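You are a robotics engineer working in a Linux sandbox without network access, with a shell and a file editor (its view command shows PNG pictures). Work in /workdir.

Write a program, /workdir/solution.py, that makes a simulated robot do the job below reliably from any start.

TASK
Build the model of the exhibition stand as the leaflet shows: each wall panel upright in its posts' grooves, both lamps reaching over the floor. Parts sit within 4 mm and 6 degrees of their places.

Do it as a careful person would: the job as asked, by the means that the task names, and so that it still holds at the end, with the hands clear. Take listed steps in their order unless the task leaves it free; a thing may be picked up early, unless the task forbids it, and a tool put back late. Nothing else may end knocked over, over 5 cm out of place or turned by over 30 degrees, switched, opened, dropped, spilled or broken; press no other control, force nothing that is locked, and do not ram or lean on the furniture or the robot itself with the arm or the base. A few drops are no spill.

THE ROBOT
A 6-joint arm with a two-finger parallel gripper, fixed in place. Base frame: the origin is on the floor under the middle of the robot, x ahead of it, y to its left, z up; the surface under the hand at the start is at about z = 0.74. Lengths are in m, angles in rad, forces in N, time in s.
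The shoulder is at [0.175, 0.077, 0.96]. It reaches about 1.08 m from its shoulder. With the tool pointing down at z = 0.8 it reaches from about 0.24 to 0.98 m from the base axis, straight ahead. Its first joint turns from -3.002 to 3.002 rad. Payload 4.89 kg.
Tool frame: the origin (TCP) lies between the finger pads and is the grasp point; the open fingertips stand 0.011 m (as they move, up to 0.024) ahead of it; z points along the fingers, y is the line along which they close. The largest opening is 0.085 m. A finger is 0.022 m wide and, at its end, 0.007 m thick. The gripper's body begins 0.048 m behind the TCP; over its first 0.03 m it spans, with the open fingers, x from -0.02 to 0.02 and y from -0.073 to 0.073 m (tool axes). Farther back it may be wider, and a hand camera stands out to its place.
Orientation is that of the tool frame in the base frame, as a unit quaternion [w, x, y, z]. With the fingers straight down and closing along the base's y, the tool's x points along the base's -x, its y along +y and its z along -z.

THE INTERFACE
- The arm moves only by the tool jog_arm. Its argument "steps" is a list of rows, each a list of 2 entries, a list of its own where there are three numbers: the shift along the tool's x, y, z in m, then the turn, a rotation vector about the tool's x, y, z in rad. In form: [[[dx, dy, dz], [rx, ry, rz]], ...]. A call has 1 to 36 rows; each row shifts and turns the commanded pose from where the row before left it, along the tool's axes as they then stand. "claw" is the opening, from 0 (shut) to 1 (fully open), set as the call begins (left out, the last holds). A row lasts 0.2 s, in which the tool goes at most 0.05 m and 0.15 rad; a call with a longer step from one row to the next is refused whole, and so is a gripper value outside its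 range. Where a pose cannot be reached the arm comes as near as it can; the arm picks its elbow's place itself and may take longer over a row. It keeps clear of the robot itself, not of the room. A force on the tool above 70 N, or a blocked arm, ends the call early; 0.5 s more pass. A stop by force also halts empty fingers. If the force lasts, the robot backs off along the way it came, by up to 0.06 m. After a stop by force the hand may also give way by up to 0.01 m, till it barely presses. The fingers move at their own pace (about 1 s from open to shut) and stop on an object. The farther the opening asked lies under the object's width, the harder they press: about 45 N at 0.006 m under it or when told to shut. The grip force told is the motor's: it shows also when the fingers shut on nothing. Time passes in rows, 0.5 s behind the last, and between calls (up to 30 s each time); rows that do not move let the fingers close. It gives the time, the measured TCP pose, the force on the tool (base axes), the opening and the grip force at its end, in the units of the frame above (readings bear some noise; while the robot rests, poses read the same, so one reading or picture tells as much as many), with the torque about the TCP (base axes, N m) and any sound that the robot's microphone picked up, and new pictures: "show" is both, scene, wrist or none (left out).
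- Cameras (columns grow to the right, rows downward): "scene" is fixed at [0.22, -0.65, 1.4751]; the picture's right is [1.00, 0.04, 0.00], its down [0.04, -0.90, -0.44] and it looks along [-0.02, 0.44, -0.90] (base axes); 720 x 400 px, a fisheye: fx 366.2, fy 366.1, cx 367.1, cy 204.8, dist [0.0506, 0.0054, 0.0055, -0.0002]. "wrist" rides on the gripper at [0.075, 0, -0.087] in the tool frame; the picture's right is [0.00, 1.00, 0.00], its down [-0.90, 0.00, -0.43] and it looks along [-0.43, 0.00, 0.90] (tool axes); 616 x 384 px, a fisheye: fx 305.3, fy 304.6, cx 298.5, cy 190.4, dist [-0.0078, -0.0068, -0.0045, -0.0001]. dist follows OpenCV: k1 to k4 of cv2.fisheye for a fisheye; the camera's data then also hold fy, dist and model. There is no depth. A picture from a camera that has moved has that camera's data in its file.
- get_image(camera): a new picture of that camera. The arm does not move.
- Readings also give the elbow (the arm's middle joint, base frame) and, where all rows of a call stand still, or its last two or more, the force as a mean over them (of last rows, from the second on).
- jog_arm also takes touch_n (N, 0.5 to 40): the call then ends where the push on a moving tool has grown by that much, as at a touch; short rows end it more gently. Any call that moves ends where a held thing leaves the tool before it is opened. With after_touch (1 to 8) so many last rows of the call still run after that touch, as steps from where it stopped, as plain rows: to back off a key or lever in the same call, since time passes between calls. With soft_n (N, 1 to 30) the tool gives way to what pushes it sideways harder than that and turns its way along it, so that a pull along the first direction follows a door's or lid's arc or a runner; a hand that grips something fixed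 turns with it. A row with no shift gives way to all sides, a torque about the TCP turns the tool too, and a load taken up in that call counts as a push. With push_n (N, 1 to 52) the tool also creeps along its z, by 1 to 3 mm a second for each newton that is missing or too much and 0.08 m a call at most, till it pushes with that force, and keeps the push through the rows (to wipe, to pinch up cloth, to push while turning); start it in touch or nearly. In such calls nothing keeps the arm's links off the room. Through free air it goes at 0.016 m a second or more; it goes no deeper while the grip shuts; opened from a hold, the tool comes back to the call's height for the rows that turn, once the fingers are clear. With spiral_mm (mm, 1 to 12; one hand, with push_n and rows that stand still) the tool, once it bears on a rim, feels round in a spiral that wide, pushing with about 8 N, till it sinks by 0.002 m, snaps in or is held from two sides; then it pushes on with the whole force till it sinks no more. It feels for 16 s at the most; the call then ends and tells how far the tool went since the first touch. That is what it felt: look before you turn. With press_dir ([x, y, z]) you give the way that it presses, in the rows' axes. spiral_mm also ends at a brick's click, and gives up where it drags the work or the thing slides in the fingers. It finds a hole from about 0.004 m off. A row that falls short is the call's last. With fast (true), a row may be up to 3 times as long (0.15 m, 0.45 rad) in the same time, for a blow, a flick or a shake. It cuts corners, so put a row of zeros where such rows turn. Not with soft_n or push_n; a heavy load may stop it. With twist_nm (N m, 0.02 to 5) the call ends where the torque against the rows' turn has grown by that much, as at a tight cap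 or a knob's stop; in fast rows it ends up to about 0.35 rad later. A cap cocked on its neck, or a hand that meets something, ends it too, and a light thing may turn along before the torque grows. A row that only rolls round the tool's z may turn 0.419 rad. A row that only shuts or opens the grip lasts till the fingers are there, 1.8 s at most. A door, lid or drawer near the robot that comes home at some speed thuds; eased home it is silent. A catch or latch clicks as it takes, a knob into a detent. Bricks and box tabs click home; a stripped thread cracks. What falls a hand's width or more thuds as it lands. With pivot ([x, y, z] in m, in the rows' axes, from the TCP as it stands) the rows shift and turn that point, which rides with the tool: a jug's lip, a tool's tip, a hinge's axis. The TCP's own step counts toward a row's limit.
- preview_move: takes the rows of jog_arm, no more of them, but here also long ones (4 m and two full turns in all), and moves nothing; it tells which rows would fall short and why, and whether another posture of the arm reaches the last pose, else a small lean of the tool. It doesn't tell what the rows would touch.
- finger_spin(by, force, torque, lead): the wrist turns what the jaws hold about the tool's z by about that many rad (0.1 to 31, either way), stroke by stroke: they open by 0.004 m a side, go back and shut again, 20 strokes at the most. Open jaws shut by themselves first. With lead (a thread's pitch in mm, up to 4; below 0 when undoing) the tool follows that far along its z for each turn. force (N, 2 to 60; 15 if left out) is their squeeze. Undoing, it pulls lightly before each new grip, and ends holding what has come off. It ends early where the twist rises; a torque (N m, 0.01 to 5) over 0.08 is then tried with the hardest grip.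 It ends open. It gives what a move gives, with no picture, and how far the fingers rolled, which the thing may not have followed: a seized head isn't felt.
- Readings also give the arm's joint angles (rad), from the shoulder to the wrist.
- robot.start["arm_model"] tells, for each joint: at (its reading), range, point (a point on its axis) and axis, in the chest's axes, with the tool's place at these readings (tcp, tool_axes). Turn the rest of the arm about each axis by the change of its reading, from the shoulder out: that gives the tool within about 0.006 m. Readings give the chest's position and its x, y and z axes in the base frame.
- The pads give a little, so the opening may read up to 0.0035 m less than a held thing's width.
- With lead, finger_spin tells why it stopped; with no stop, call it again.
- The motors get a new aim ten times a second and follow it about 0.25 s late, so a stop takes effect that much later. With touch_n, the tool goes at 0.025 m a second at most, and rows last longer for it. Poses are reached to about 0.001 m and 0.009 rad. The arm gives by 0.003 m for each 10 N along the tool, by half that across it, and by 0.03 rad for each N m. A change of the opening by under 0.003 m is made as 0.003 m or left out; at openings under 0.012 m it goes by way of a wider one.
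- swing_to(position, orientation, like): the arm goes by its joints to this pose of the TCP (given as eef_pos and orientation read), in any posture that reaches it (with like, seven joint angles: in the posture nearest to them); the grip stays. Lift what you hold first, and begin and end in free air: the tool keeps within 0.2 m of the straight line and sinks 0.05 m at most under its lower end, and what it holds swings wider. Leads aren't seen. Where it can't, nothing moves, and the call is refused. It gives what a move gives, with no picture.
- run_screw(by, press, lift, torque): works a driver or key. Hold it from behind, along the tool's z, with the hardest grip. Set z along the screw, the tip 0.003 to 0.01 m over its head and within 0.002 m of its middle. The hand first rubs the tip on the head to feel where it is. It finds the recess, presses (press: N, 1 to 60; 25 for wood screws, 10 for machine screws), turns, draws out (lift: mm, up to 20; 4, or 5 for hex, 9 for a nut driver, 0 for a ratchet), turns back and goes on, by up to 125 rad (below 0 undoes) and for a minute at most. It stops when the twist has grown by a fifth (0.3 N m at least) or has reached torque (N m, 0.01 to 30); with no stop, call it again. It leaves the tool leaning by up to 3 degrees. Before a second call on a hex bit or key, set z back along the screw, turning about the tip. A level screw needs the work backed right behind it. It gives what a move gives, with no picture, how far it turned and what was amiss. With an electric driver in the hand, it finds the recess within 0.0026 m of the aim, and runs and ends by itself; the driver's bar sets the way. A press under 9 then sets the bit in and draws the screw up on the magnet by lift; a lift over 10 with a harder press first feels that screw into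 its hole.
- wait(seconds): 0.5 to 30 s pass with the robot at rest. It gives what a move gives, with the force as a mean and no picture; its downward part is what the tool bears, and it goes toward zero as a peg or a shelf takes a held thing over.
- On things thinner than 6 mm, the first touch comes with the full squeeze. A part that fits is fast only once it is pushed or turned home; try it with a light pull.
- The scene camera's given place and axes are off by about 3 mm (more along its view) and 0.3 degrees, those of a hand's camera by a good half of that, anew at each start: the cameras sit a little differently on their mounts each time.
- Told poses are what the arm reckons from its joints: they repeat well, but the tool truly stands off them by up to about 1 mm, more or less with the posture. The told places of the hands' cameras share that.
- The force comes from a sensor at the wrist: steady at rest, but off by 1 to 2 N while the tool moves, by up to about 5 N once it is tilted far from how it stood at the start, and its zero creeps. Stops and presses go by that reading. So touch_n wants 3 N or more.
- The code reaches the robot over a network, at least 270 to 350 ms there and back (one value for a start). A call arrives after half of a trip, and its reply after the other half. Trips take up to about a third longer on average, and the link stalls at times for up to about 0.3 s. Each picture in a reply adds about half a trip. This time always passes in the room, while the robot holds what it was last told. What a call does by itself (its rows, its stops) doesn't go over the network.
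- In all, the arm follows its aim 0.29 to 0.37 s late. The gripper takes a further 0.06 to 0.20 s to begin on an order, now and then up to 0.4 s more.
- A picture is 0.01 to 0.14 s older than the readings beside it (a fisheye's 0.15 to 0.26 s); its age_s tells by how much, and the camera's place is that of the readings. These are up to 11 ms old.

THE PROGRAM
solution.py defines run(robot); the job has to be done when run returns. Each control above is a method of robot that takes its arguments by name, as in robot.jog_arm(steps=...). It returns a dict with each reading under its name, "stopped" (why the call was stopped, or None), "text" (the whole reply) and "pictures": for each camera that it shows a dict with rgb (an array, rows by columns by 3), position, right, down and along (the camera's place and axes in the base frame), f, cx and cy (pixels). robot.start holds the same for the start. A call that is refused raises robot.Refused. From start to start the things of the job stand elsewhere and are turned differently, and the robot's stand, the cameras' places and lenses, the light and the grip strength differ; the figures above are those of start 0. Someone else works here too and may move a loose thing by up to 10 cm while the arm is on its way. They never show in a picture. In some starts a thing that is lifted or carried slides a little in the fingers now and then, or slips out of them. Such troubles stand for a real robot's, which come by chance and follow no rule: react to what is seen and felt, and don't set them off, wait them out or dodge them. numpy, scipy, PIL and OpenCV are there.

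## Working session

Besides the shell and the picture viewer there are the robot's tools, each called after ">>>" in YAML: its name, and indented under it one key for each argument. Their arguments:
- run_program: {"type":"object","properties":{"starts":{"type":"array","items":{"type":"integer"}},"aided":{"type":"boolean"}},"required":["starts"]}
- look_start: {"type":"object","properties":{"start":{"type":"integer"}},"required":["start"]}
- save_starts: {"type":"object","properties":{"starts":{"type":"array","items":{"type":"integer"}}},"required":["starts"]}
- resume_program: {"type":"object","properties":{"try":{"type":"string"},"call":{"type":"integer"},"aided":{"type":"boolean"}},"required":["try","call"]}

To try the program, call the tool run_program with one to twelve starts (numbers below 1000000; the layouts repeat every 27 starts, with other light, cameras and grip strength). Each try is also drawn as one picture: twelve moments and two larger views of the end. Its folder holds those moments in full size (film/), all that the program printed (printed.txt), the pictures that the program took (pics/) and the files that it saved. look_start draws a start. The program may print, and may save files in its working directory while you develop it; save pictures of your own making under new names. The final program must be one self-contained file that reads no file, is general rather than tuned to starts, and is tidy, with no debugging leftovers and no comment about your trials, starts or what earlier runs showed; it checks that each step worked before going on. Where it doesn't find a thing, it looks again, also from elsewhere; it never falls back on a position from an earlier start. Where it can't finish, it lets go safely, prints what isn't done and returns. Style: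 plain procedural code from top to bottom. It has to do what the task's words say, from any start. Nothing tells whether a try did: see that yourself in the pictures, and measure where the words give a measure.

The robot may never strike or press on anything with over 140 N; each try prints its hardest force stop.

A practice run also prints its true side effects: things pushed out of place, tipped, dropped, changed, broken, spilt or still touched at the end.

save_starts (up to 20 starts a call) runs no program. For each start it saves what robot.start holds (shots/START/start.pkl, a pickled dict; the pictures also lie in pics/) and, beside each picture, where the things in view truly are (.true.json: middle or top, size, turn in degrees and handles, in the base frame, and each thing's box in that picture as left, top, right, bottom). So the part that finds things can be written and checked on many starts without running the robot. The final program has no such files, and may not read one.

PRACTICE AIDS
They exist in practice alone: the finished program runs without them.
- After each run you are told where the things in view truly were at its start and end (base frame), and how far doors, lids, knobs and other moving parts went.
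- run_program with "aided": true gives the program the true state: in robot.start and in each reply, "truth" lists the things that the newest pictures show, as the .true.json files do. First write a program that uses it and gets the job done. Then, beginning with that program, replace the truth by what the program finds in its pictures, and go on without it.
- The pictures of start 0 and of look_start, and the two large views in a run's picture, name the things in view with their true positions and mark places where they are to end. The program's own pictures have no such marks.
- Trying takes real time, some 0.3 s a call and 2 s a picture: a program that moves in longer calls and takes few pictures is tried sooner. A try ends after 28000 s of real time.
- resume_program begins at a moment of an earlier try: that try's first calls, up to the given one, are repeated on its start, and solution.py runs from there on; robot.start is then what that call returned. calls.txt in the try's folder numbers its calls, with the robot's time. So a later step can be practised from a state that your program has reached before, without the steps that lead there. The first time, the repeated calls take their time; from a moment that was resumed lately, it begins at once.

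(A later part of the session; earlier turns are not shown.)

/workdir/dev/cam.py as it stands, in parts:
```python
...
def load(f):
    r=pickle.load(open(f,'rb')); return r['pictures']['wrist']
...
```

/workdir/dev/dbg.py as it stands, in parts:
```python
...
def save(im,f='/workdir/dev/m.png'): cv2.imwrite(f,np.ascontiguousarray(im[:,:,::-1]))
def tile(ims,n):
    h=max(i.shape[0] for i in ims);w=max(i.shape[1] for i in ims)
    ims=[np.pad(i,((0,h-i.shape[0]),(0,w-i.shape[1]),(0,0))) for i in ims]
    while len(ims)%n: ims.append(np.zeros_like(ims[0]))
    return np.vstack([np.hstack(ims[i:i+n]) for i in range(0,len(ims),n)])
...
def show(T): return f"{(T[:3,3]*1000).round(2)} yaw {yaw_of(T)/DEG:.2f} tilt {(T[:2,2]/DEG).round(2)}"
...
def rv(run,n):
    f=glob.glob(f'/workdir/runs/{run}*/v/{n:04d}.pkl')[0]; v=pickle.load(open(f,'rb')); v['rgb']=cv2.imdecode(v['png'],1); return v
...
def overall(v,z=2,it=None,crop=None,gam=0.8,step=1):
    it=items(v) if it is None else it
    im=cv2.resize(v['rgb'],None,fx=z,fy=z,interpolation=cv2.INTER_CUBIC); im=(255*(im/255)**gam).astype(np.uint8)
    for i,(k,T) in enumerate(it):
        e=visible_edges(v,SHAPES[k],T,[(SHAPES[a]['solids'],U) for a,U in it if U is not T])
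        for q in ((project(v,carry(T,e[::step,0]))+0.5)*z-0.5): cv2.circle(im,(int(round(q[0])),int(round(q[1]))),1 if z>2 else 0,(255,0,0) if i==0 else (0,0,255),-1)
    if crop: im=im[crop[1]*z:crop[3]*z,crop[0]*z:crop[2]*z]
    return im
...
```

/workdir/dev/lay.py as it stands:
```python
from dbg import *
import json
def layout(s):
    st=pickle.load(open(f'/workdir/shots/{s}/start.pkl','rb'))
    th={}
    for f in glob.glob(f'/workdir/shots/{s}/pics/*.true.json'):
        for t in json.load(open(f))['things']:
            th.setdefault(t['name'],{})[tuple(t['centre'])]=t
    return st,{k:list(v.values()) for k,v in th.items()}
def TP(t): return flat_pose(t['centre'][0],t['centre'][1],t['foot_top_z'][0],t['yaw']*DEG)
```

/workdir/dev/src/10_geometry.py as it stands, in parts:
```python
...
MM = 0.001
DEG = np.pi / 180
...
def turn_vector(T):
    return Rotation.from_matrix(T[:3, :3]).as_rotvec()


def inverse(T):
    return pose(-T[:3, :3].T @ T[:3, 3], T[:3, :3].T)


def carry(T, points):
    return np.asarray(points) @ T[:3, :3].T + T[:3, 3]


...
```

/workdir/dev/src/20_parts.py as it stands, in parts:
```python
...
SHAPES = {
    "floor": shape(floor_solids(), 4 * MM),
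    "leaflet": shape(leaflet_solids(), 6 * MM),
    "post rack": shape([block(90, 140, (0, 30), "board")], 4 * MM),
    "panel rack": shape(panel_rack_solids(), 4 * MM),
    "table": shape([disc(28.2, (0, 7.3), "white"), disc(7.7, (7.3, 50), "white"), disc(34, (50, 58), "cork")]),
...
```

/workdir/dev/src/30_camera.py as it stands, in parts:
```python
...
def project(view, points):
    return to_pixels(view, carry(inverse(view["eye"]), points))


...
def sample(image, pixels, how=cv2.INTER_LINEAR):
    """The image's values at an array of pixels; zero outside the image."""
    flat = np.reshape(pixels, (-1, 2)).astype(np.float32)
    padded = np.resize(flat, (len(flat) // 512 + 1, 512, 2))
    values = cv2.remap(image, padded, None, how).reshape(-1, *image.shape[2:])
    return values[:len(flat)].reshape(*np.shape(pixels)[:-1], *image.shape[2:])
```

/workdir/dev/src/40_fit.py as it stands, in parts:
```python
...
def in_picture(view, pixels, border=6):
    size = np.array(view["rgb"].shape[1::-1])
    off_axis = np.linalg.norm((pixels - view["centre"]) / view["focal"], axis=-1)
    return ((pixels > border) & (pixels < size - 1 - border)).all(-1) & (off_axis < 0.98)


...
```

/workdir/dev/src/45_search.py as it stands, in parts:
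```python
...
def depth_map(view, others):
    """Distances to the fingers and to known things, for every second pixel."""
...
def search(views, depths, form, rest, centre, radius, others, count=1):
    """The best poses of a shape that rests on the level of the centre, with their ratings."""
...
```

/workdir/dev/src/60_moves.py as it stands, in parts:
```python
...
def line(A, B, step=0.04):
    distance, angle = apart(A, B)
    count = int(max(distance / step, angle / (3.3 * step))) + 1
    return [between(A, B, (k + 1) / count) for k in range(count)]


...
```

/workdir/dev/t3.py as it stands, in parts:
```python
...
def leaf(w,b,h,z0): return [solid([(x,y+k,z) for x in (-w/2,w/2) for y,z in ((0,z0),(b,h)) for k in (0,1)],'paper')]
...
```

>>> run_program:
  starts: [0]
  aided: true

```text
start 0: the program ran to its end; ended at 306 s after 241 calls; force stops 0; side effects: none; picture: runs/018_start0/film.png
truly, at the start (base frame, m): model floor middle [0.42, -0.409, 0.754], turned -149.0 degrees; grooved post middle [0.237, -0.562, 0.821], turned -135.0 degrees; grooved post middle [0.202, -0.597, 0.821], turned -135.0 degrees; grooved post middle [0.272, -0.597, 0.821], turned -135.0 degrees; grooved post middle [0.237, -0.633, 0.821], turned -135.0 degrees; grooved post middle [0.308, -0.633, 0.821], turned -135.0 degrees; grooved post middle [0.272, -0.668, 0.821], turned -135.0 degrees; white wall panel middle [0.553, -0.1, 0.804], turned -135.0 degrees; orange wall panel middle [0.595, -0.143, 0.804], turned -135.0 degrees; teal wall panel middle [0.638, -0.185, 0.804], turned -135.0 degrees; purple wall panel middle [0.678, -0.225, 0.804], turned -135.0 degrees; model counter middle [0.052, -0.652, 0.766], turned 25.0 degrees; model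 plinth middle [0.391, -0.717, 0.765], turned 29.0 degrees; model tower middle [0.181, -0.492, 0.778], turned 121.0 degrees; model table middle [0.216, -0.75, 0.769], turned 48.0 degrees; fascia beam middle [0.231, -0.306, 0.751], turned -131.0 degrees
truly, at the end (base frame, m): model floor middle [0.42, -0.409, 0.754], turned -149.0 degrees; grooved post middle [0.237, -0.562, 0.821], turned -135.0 degrees; grooved post middle [0.202, -0.597, 0.821], turned -135.0 degrees; grooved post middle [0.272, -0.597, 0.821], turned -135.0 degrees; grooved post middle [0.237, -0.633, 0.821], turned -135.0 degrees; grooved post middle [0.308, -0.633, 0.821], turned -135.0 degrees; grooved post middle [0.272, -0.668, 0.821], turned -135.0 degrees; white wall panel middle [0.553, -0.1, 0.804], turned -135.0 degrees; orange wall panel middle [0.595, -0.143, 0.804], turned -135.0 degrees; teal wall panel middle [0.638, -0.185, 0.804], turned -135.0 degrees; purple wall panel middle [0.678, -0.225, 0.804], turned -135.0 degrees; model counter middle [0.052, -0.652, 0.766], turned 25.0 degrees; model plinth middle [0.391, -0.717, 0.765], turned 29.0 degrees; model tower middle [0.181, -0.492, 0.778], turned 121.0 degrees; model table middle [0.216, -0.75, 0.769], turned 48.0 degrees; fascia beam middle [0.231, -0.306, 0.751], turned -131.0 degrees
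```

```bash
cd /workdir/dev; cat > t22.py <<'EOF'
from dbg import *
import matplotlib; matplotlib.use('Agg'); import matplotlib.pyplot as plt
T0,log=pickle.load(open('/workdir/runs/018_start0/q.pkl','rb'))
fig,ax=plt.subplots(4,6,figsize=(18,11))
for ph in range(4):
    A=np.array([np.r_[(T[:3,3]-T0[:3,3])/MM,turn_vector(T@inverse(T0))/DEG] for p,T,R,j in log if p==ph])
    B=np.array([np.r_[(R[:3,3]-T0[:3,3])/MM,turn_vector(R@inverse(T0))/DEG] for p,T,R,j in log if p==ph])
    print(ph,(B-A).mean(0),(B-A).std(0))
    for k in range(6): ax[ph,k].scatter(A[:,k],B[:,k],c=np.arange(len(A)),s=14); ax[ph,k].grid()
plt.tight_layout(); plt.savefig('m.png',dpi=70)
EOF
python3 t22.py
```

```text
Traceback (most recent call last):
  File "/workdir/dev/t22.py", line 2, in <module>
    import matplotlib; matplotlib.use('Agg'); import matplotlib.pyplot as plt
    ^^^^^^^^^^^^^^^^^
ModuleNotFoundError: No module named 'matplotlib'
```

```bash
cd /workdir/dev; cat >> dbg.py <<'EOF'
def scat(x,y,size=260,lim=None,grid=1.0):
    x,y=np.asarray(x),np.asarray(y); lim=lim or max(np.abs(x).max(),np.abs(y).max(),0.5)*1.05
    im=np.full((size,size,3),255,np.uint8); f=lambda a,b:(int((a/lim+1)*size/2),int((1-b/lim)*size/2))
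    for g in np.arange(-int(lim/grid),int(lim/grid)+1)*grid:
        c=(120,120,120) if abs(g)<1e-9 else (220,220,220); cv2.line(im,f(g,-lim),f(g,lim),c); cv2.line(im,f(-lim,g),f(lim,g),c)
    for i,(a,b) in enumerate(zip(x,y)): cv2.circle(im,f(a,b),2,(int(255*i/len(x)),0,255-int(255*i/len(x))),-1)
    cv2.rectangle(im,(0,0),(size-1,size-1),(0,0,0)); return im
EOF
cat > t22.py <<'EOF'
from dbg import *
T0,log=pickle.load(open('/workdir/runs/018_start0/q.pkl','rb'))
ims=[]
for ph in range(4):
    A=np.array([np.r_[(T[:3,3]-T0[:3,3])/MM,turn_vector(T@inverse(T0))/DEG] for p,T,R,j in log if p==ph])
    B=np.array([np.r_[(R[:3,3]-T0[:3,3])/MM,turn_vector(R@inverse(T0))/DEG] for p,T,R,j in log if p==ph])
    print(ph,(B-A).mean(0),(B-A).std(0))
    for k in range(6): ims.append(scat(A[:,k],B[:,k],grid=1 if k<3 else 0.5))
save(tile(ims,6))
EOF
python3 t22.py
```

```text
0 [ 0.0927 -0.0666  0.0695 -0.1447 -0.1561 -0.0976] [0.287  0.3074 0.3258 0.0653 0.0447 0.0145]
1 [ 0.2345 -0.0255  0.3334 -0.0074 -0.0158 -0.0009] [0.2576 0.2651 0.334  0.1583 0.1258 0.1412]
2 [ 0.4133  0.07    0.1983 -0.0006 -0.0018  0.    ] [0.3866 0.2765 0.293  0.0115 0.0373 0.0006]
3 [ 0.2411  0.4307  0.0666 -0.026  -0.0654  0.0346] [0.302  0.2716 0.2942 0.1458 0.1454 0.1304]
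```

View /workdir/dev/m.png

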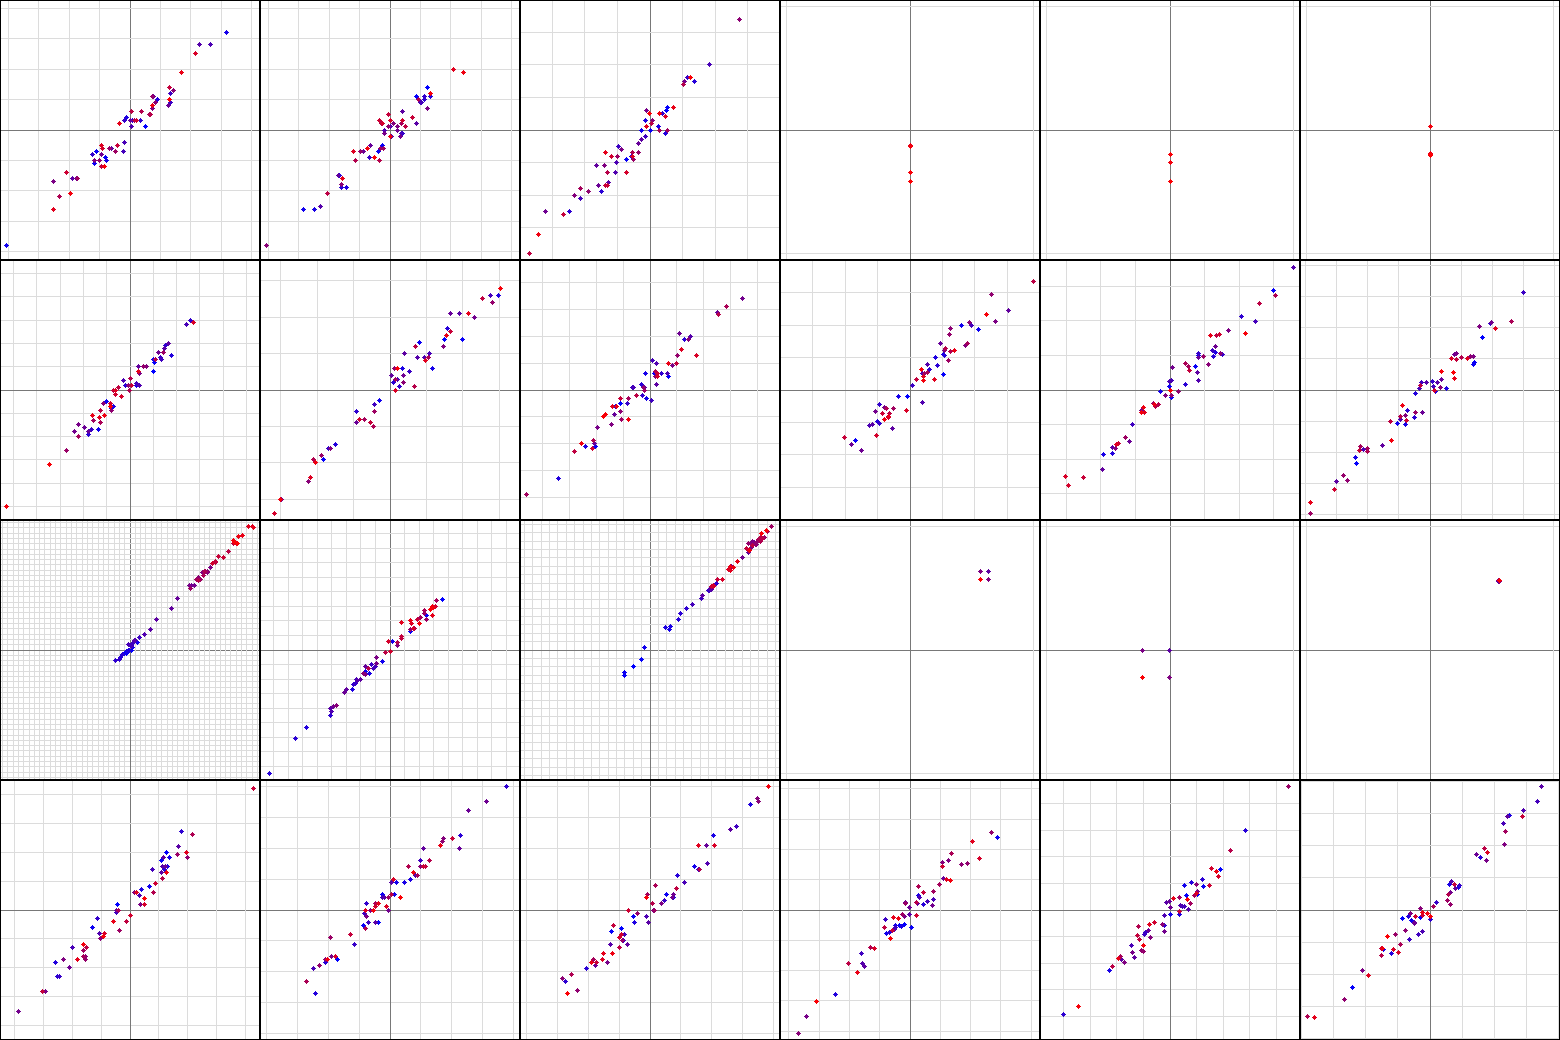

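```bash
cd /workdir/dev; cat > t22.py <<'EOF'
from dbg import *
T0,log=pickle.load(open('/workdir/runs/018_start0/q.pkl','rb'))
for ph in range(4):
    L=[(T,R) for p,T,R,j in log if p==ph]
    A=np.array([np.r_[(T[:3,3]-T0[:3,3])/MM,turn_vector(T@inverse(T0))/DEG] for T,R in L])
    B=np.array([np.r_[(R[:3,3]-T0[:3,3])/MM,turn_vector(R@inverse(T0))/DEG] for T,R in L])
    d=np.diff(B,axis=0); dt=np.c_[d[:,:3]@T0[:3,:3],d[:,3:]@T0[:3,:3]]
    q=np.array([1,1,1,.5,.5,.5])
    print(ph,'coh base',np.abs(np.exp(2j*np.pi*d/q).mean(0)).round(2),'tool',np.abs(np.exp(2j*np.pi*dt/q).mean(0)).round(2),'abs',np.abs(np.exp(2j*np.pi*B/q).mean(0)).round(2))
    for qq in (0.8,0.9,0.95,1.05,1.1): print('    ',qq,np.abs(np.exp(2j*np.pi*d/q/qq).mean(0)).round(2),np.abs(np.exp(2j*np.pi*B/q/qq).mean(0)).round(2))
    if ph in(0,2):
        for a,b in list(zip(A,B))[:25]: print(a[:3].round(2),b[:3].round(2),(b-a)[:3].round(2))
EOF
python3 t22.py
```

```text
0 coh base [0.24 0.42 0.24 0.35 0.62 0.97] tool [0.09 0.19 0.24 0.69 0.28 0.97] abs [0.22 0.33 0.16 0.69 0.85 0.99]
     0.8 [0.18 0.05 0.17 0.13 0.44 0.96] [0.21 0.16 0.2  0.53 0.77 0.98]
     0.9 [0.25 0.32 0.14 0.25 0.54 0.96] [0.24 0.36 0.12 0.62 0.81 0.98]
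     0.95 [0.23 0.42 0.21 0.3  0.58 0.97] [0.24 0.38 0.07 0.66 0.83 0.98]
     1.05 [0.18 0.35 0.19 0.4  0.65 0.97] [0.2  0.24 0.22 0.71 0.86 0.99]
     1.1 [0.13 0.27 0.08 0.44 0.68 0.97] [0.17 0.15 0.22 0.74 0.87 0.99]
[0.52 1.23 0.5 ] [0.1 1.4 0.6] [-0.42  0.17  0.1 ]
[-0.81  0.87  0.55] [-0.9  1.1  0.7] [-0.09  0.23  0.15]
[-1.1  -0.24 -0.72] [-0.7 -0.5 -0.9] [ 0.4  -0.26 -0.18]
[-1.17 -0.39  0.01] [-1.1 -0.7  0. ] [ 0.07 -0.31 -0.01]
[-4.07 -2.83 -0.26] [-3.8 -2.6  0. ] [0.27 0.23 0.26]
[ 3.18 -1.67 -0.57] [ 3.2 -1.5 -0.8] [ 0.02  0.17 -0.23]
[-0.77 -2.47  0.25] [-1.  -2.6  0.1] [-0.23 -0.13 -0.15]
[-0.11 -1.42 -0.15] [ 0.4 -1.9  0.3] [ 0.51 -0.48  0.45]
[0.89 1.34 0.48] [ 1.   1.1 -0.1] [ 0.11 -0.24 -0.58]
[ 1.32 -1.61  1.37] [ 1.2 -1.9  1.5] [-0.12 -0.29  0.13]
[ 0.08  0.41 -1.47] [ 0.3 -0.1 -1.9] [ 0.22 -0.51 -0.43]
[ 0.35  1.14 -2.47] [ 0.3  1.  -2.5] [-0.05 -0.14 -0.03]
[-1.22  1.13  0.38] [-0.8  1.1  0.5] [ 0.42 -0.03  0.12]
[-0.17 -0.67  1.16] [ 0.3 -0.9  1.6] [ 0.47 -0.23  0.44]
[ 1.33  1.02 -0.96] [ 0.9  0.9 -0.5] [-0.43 -0.12  0.46]
[ 1.31  0.38 -0.14] [ 1.2 -0.1 -0.2] [-0.11 -0.48 -0.06]
[-0.21  0.05 -2.14] [-0.7 -0.2 -2.1] [-0.49 -0.25  0.04]
[-0.19  1.    1.83] [-0.4  0.9  2. ] [-0.21 -0.1   0.17]
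[ 2.63 -0.17 -1.03] [ 2.8  0.  -1. ] [0.17 0.17 0.03]
[ 0.05  0.02 -1.07] [ 0.1  0.1 -1.3] [ 0.05  0.08 -0.23]
[ 2.29 -2.29 -3.7 ] [ 2.8 -2.5 -3.8] [ 0.51 -0.21 -0.1 ]
[-1.88  0.88 -1.26] [-1.6  0.2 -1.6] [ 0.28 -0.68 -0.34]
[-0.61  0.42 -0.26] [-0.6  0.6 -0.3] [ 0.01  0.18 -0.04]
[ 0.01 -1.69 -1.64] [ 0.3 -1.5 -1.1] [0.29 0.19 0.54]
[ 0.77 -0.63 -0.34] [ 1.1 -0.5 -0.4] [ 0.33  0.13 -0.06]
1 coh base [0.22 0.14 0.14 0.33 0.42 0.74] tool [0.07 0.06 0.12 0.18 0.04 0.47] abs [0.15 0.16 0.16 0.18 0.08 0.53]
     0.8 [0.07 0.16 0.15 0.07 0.11 0.12] [0.02 0.06 0.14 0.12 0.13 0.07]
     0.9 [0.08 0.15 0.15 0.16 0.17 0.28] [0.19 0.09 0.09 0.16 0.18 0.3 ]
     0.95 [0.14 0.13 0.18 0.28 0.28 0.57] [0.18 0.12 0.11 0.19 0.05 0.47]
     1.05 [0.2  0.16 0.12 0.3  0.44 0.7 ] [0.12 0.21 0.15 0.15 0.16 0.46]
     1.1 [0.17 0.13 0.09 0.25 0.31 0.52] [0.12 0.22 0.09 0.1  0.18 0.32]
2 coh base [0.17 0.35 0.37 0.99 0.9  1.  ] tool [0.06 0.01 0.38 0.99 0.9  1.  ] abs [0.07 0.04 0.03 0.98 0.8  1.  ]
     0.8 [0.25 0.04 0.21 0.98 0.86 1.  ] [0.12 0.09 0.12 0.97 0.7  1.  ]
     0.9 [0.27 0.09 0.3  0.99 0.89 1.  ] [0.11 0.11 0.19 0.98 0.76 1.  ]
     0.95 [0.2  0.25 0.36 0.99 0.9  1.  ] [0.06 0.09 0.14 0.98 0.78 1.  ]
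     1.05 [0.18 0.37 0.32 0.99 0.91 1.  ] [0.08 0.05 0.11 0.98 0.82 1.  ]
     1.1 [0.2  0.31 0.23 0.99 0.92 1.  ] [0.18 0.1  0.1  0.98 0.83 1.  ]
[ 0.3  3.6 -2. ] [-0.1  3.5 -2. ] [-0.4 -0.1  0. ]
[-1.1  2.5 -1. ] [-0.6  2.4 -1.1] [ 0.5 -0.1 -0.1]
[-0.6  1.4 -3.1] [-0.6  1.3 -3. ] [ 0.  -0.1  0.1]
[ 0.4 -1.7 -3. ] [ 0.4 -1.5 -2.7] [0.  0.2 0.3]
[ 1.4 -0.5 -0.7] [ 1.4 -0.8  0.3] [ 0.  -0.3  1. ]
[-0.6  0.2  2.3] [-0.2  0.6  2.5] [0.4 0.4 0.2]
[-0.2 -1.4  2.5] [-0.1 -1.6  2.8] [ 0.1 -0.2  0.3]
[-0.1 -2.6  1.8] [ 0.  -2.7  2.7] [ 0.1 -0.1  0.9]
[-2.  -5.7  3.7] [-1.7 -5.3  4.4] [0.3 0.4 0.7]
[-1.7 -8.3  3.4] [-1.5 -8.5  3.7] [ 0.2 -0.2  0.3]
[-1.5 -6.5  3.7] [-0.8 -6.1  4.4] [0.7 0.4 0.7]
[-2.8 -4.1  4.4] [-2.  -4.5  5. ] [ 0.8 -0.4  0.6]
[-2.  -2.5  8. ] [-1.8 -2.4  8. ] [0.2 0.1 0. ]
[ 0.2 -2.4  7. ] [ 0.8 -2.3  7.1] [0.6 0.1 0.1]
[ 1.8 -1.3  7.1] [ 2.4 -1.   7.1] [0.6 0.3 0. ]
[ 0.4 -1.   6.1] [ 1.3 -1.1  6.1] [ 0.9 -0.1 -0. ]
[ 0.3 -1.1  5.1] [ 0.7 -1.3  5.4] [ 0.4 -0.2  0.3]
[-0.3 -2.3  7.4] [ 1.1 -2.   7.2] [ 1.4  0.3 -0.2]
[ 1.1 -2.   7.2] [ 1.8 -2.   7.2] [0.7 0.  0. ]
[ 2.8 -4.   7.2] [ 2.9 -4.2  7.4] [ 0.1 -0.2  0.2]
[ 0.9 -2.2  7.4] [ 1.8 -2.1  7.2] [ 0.9  0.1 -0.2]
[ 3.8 -4.1  7.2] [ 3.9 -4.   7.3] [0.1 0.1 0.1]
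[ 4.9 -2.   6.3] [ 5.8 -2.   6.5] [0.9 0.  0.2]
[ 7.8 -3.  12.5] [ 7.9 -2.7 12.8] [0.1 0.3 0.3]
[ 8.9 -1.7 11.8] [ 9.6 -1.1 11.7] [ 0.7  0.6 -0.1]
3 coh base [0.16 0.21 0.12 0.33 0.4  0.46] tool [0.11 0.08 0.13 0.23 0.22 0.4 ] abs [0.07 0.26 0.15 0.15 0.13 0.33]
     0.8 [0.13 0.16 0.12 0.1  0.06 0.1 ] [0.04 0.08 0.11 0.16 0.1  0.12]
     0.9 [0.11 0.11 0.29 0.18 0.16 0.23] [0.08 0.17 0.02 0.03 0.06 0.16]
     0.95 [0.17 0.2  0.25 0.3  0.22 0.21] [0.01 0.26 0.09 0.09 0.1  0.26]
     1.05 [0.14 0.16 0.11 0.35 0.49 0.56] [0.11 0.19 0.16 0.21 0.16 0.33]
     1.1 [0.06 0.1  0.16 0.35 0.43 0.47] [0.13 0.1  0.14 0.24 0.15 0.25]
```

```bash
cd /workdir/dev; cat > t23.py <<'EOF'
from dbg import *
save(tile([overall(rv('015',n),2,it=[],crop=(130,0,500,384)) for n in (264,271,277)],3))
EOF
python3 t23.py; ls ../runs/016_start1/v ../runs/015_start1/v | tr '\n' ' '
```

```text
../runs/015_start1/v: 0002.pkl 0003.pkl 0004.pkl 0005.pkl 0006.pkl 0007.pkl 0008.pkl 0009.pkl 0010.pkl 0011.pkl 0012.pkl 0013.pkl 0014.pkl 0015.pkl 0016.pkl 0018.pkl 0019.pkl 0020.pkl 0021.pkl 0022.pkl 0023.pkl 0024.pkl 0025.pkl 0026.pkl 0028.pkl 0035.pkl 0046.pkl 0050.pkl 0053.pkl 0061.pkl 0077.pkl 0079.pkl 0086.pkl 0095.pkl 0100.pkl 0108.pkl 0110.pkl 0117.pkl 0124.pkl 0126.pkl 0133.pkl 0144.pkl 0146.pkl 0153.pkl 0163.pkl 0165.pkl 0172.pkl 0184.pkl 0201.pkl 0203.pkl 0210.pkl 0217.pkl 0219.pkl 0226.pkl 0234.pkl 0236.pkl 0243.pkl 0252.pkl 0254.pkl 0255.pkl 0256.pkl 0257.pkl 0259.pkl 0260.pkl 0261.pkl 0262.pkl 0264.pkl 0271.pkl 0277.pkl 0289.pkl 0301.pkl 0307.pkl  ../runs/016_start1/v: 0254.pkl 0256.pkl 0258.pkl 0259.pkl 0260.pkl 
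```

View /workdir/dev/m.png

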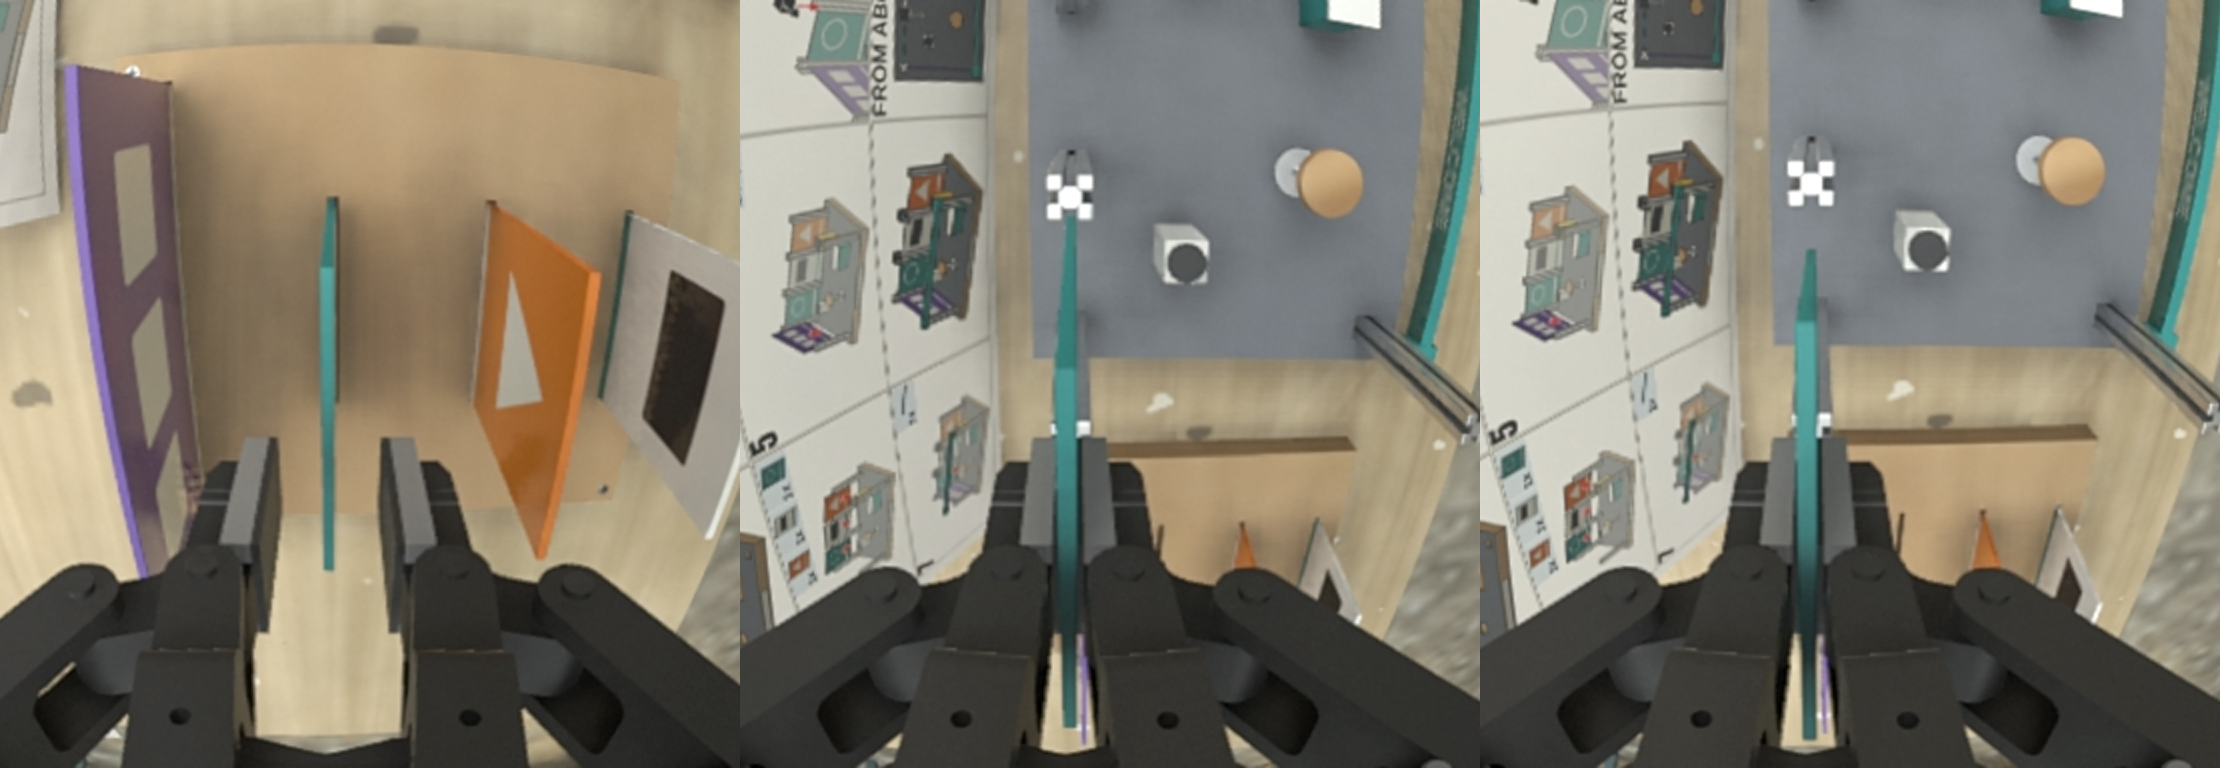

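```bash
cd /workdir/dev; cat t14.py | head -50; python3 - <<'EOF'
import pickle
d=pickle.load(open('/tmp/sv.pkl','rb')); print(type(d), len(d)); 
x=d[0] if isinstance(d,list) else next(iter(d.values())); print([type(a) for a in x])
EOF
cat t11.py | head -40; ls ../shots | tr '\n' ' '
```

```text
from lay import *
import time
def world(s):
    st,th=layout(s)
    job=SimpleNamespace(arm=arm_sizes(st),level=0.74,held=None,things=[])
    job.aim=upright_tool((0.5,0,1.15),0)
    L=truths(th)
    for k,T in L: job.things.append(Thing(k,T))
    job.floor=[t for t in job.things if t.kind=='floor'][0]
    P=[T for k,T in L if k=='post']
    c=np.mean([T[:3,3] for T in P],0); B=flat_pose(c[0],c[1],0.74,yaw_of(P[0]))
    job.things+=[Thing('post rack',B),Thing('panel rack',B@pose((-.5755,-.0645,0)))]
    Fb=inverse(B)@job.floor.pose
    if s not in (4,22,24): job.things.append(Thing('leaflet',B@pose((-.28,max(.16,Fb[1,3]+.17),0))))
    job.aim=upright_tool(polar(job,0.5,bearing_of(job,job.floor.pose[:3,3])[1],1.15),bearing_of(job,job.floor.pose[:3,3])[1])
    return job,len(P)
import dbg
dbg.robot_allows=lambda *a:True
if __name__=='__main__':
  for s in (map(int,sys.argv[1:]) if len(sys.argv)>1 else range(27)):
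    job,n=world(s); t=time.time(); o=[]
    for step in STEPS:
        for kind,S in sorted(step,key=lambda p:-bearing_of(job,(job.floor.pose@p[1])[:3,3])[0]):
            parts=[t_ for t_ in job.things if t_.kind==kind and t_.seat is None]
            if not parts: o.append(kind[:3]+'?'); continue
            p=choose_plan(job,parts,job.floor.pose@S,PARTS[kind].depth)
            part=p.part if p else parts[0]
            o.append(kind[:3]+(f'{p.cost:.1f}' if p else '-NONE'))
            part.seat=S; part.pose=job.floor.pose@S
    print(s,n,' '.join(o),round(time.time()-t),flush=True)
<class 'list'> 12
[<class 'int'>, <class 'list'>, <class 'list'>, <class 'numpy.ndarray'>, <class 'dict'>]
from dbg import *
import time
PAN=['white panel','orange panel','teal panel','purple panel']
for s,V,L,F,th in pickle.load(open('/tmp/sv.pkl','rb')):
    t=time.time()
    oth=[(SHAPES['floor']['solids'],F)]; D=[depth_map(v,oth) for v in V]
    P=np.mean([T[:3,3] for k,T in L if k=='post'],0); B=flat_pose(P[0],P[1],0.74,th['grooved post'][0]['yaw']*DEG)
    R=search(V,D,SHAPES['panel rack'],np.eye(4),F[:3,3],0.62,oth,1)
    print(s,[(round(r,2),(inverse(B)@T)[:2,3].round(4).tolist(),round(yaw_of(inverse(B)@T)/DEG)) for r,T in R[:1]],round(time.time()-t))
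    R=R[0][1]; oth.append((SHAPES['panel rack']['solids'],R))
    slots=[R@pose((0,y*MM,.004)) for y in PANEL_RACK_SLOTS]
    M=np.zeros((4,4))
    for j,S in enumerate(slots):
        o=oth+[(SHAPES['white panel']['solids'],U) for U in slots if U is not S]
        for i,k in enumerate(PAN): M[i,j]=colour_match(V,SHAPES[k],S,o)
    print((M*100).astype(int).tolist(),round(time.time()-t))
0 1 10 11 12 13 14 15 16 17 18 19 2 20 21 22 23 24 25 26 3 4 5 6 7 8 9 
```

```bash
cd /workdir/dev; cat > t24.py <<'EOF'
from dbg import *
ims=[]; out=[]
for s,V,L,F,th in pickle.load(open('/tmp/sv.pkl','rb')):
    oth=[(SHAPES['floor']['solids'],F)]; D=[depth_map(v,oth) for v in V]
    r,T=search(V,D,SHAPES['leaflet'],np.eye(4),F[:3,3],0.65,oth,4)[0]
    u,w=np.meshgrid(np.linspace(-.2105,.2105,520),np.linspace(1,0,372))
    P=carry(T,np.stack([u,.150*w,.004+.261*w],-1))
    best=None
    for v in V:
        px=project(v,P); ok=in_picture(v,px)
        sc=ok.mean()**2*np.abs(np.linalg.det([px[186,261]-px[186,260],px[187,260]-px[186,260]]))
        if best is None or sc>best[0]: best=(sc,sample(v['rgb'],px,cv2.INTER_CUBIC))
    im=best[1].copy(); cv2.putText(im,str(s%27),(5,360),0,0.8,(255,0,0),2); ims.append(im); out.append((s,T))
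    print(s,s%27,round(r,2),show(inverse(F)@T))
save(tile(ims,4)); pickle.dump(out,open('/tmp/leaf.pkl','wb'))
EOF
python3 t24.py
```

```text
108 0 0.58 [-70.88 188.83  -2.56] yaw 20.33 tilt [0.01 0.03]
114 6 0.53 [ 86.08 194.81  -3.21] yaw -0.17 tilt [-0.02  0.04]
124 16 0.52 [ -23.89 -175.47   -4.58] yaw -178.84 tilt [ 0.01 -0.07]
133 25 0.63 [   1.9  -198.44    1.43] yaw 161.72 tilt [-0.03  0.01]
110 2 0.69 [-84.5  176.12   1.39] yaw 2.92 tilt [0.01 0.02]
112 4 0.63 [-56.89 219.35   1.12] yaw 2.17 tilt [ 0.03 -0.02]
117 9 0.68 [  27.64 -205.55    1.26] yaw 165.54 tilt [-0.07  0.  ]
118 10 0.53 [ 68.85 242.56  -2.83] yaw -1.89 tilt [-0.06  0.03]
121 13 0.57 [  65.17 -181.38   -3.48] yaw -171.45 tilt [ 0.05 -0.06]
125 17 0.6 [ 51.74 212.74   1.58] yaw -2.96 tilt [-0.02 -0.01]
131 23 0.6 [-115.52 -199.5    -3.28] yaw -176.01 tilt [-0.01 -0.09]
132 24 0.67 [  6.6  166.34   1.3 ] yaw 4.24 tilt [-0.02  0.04]
```

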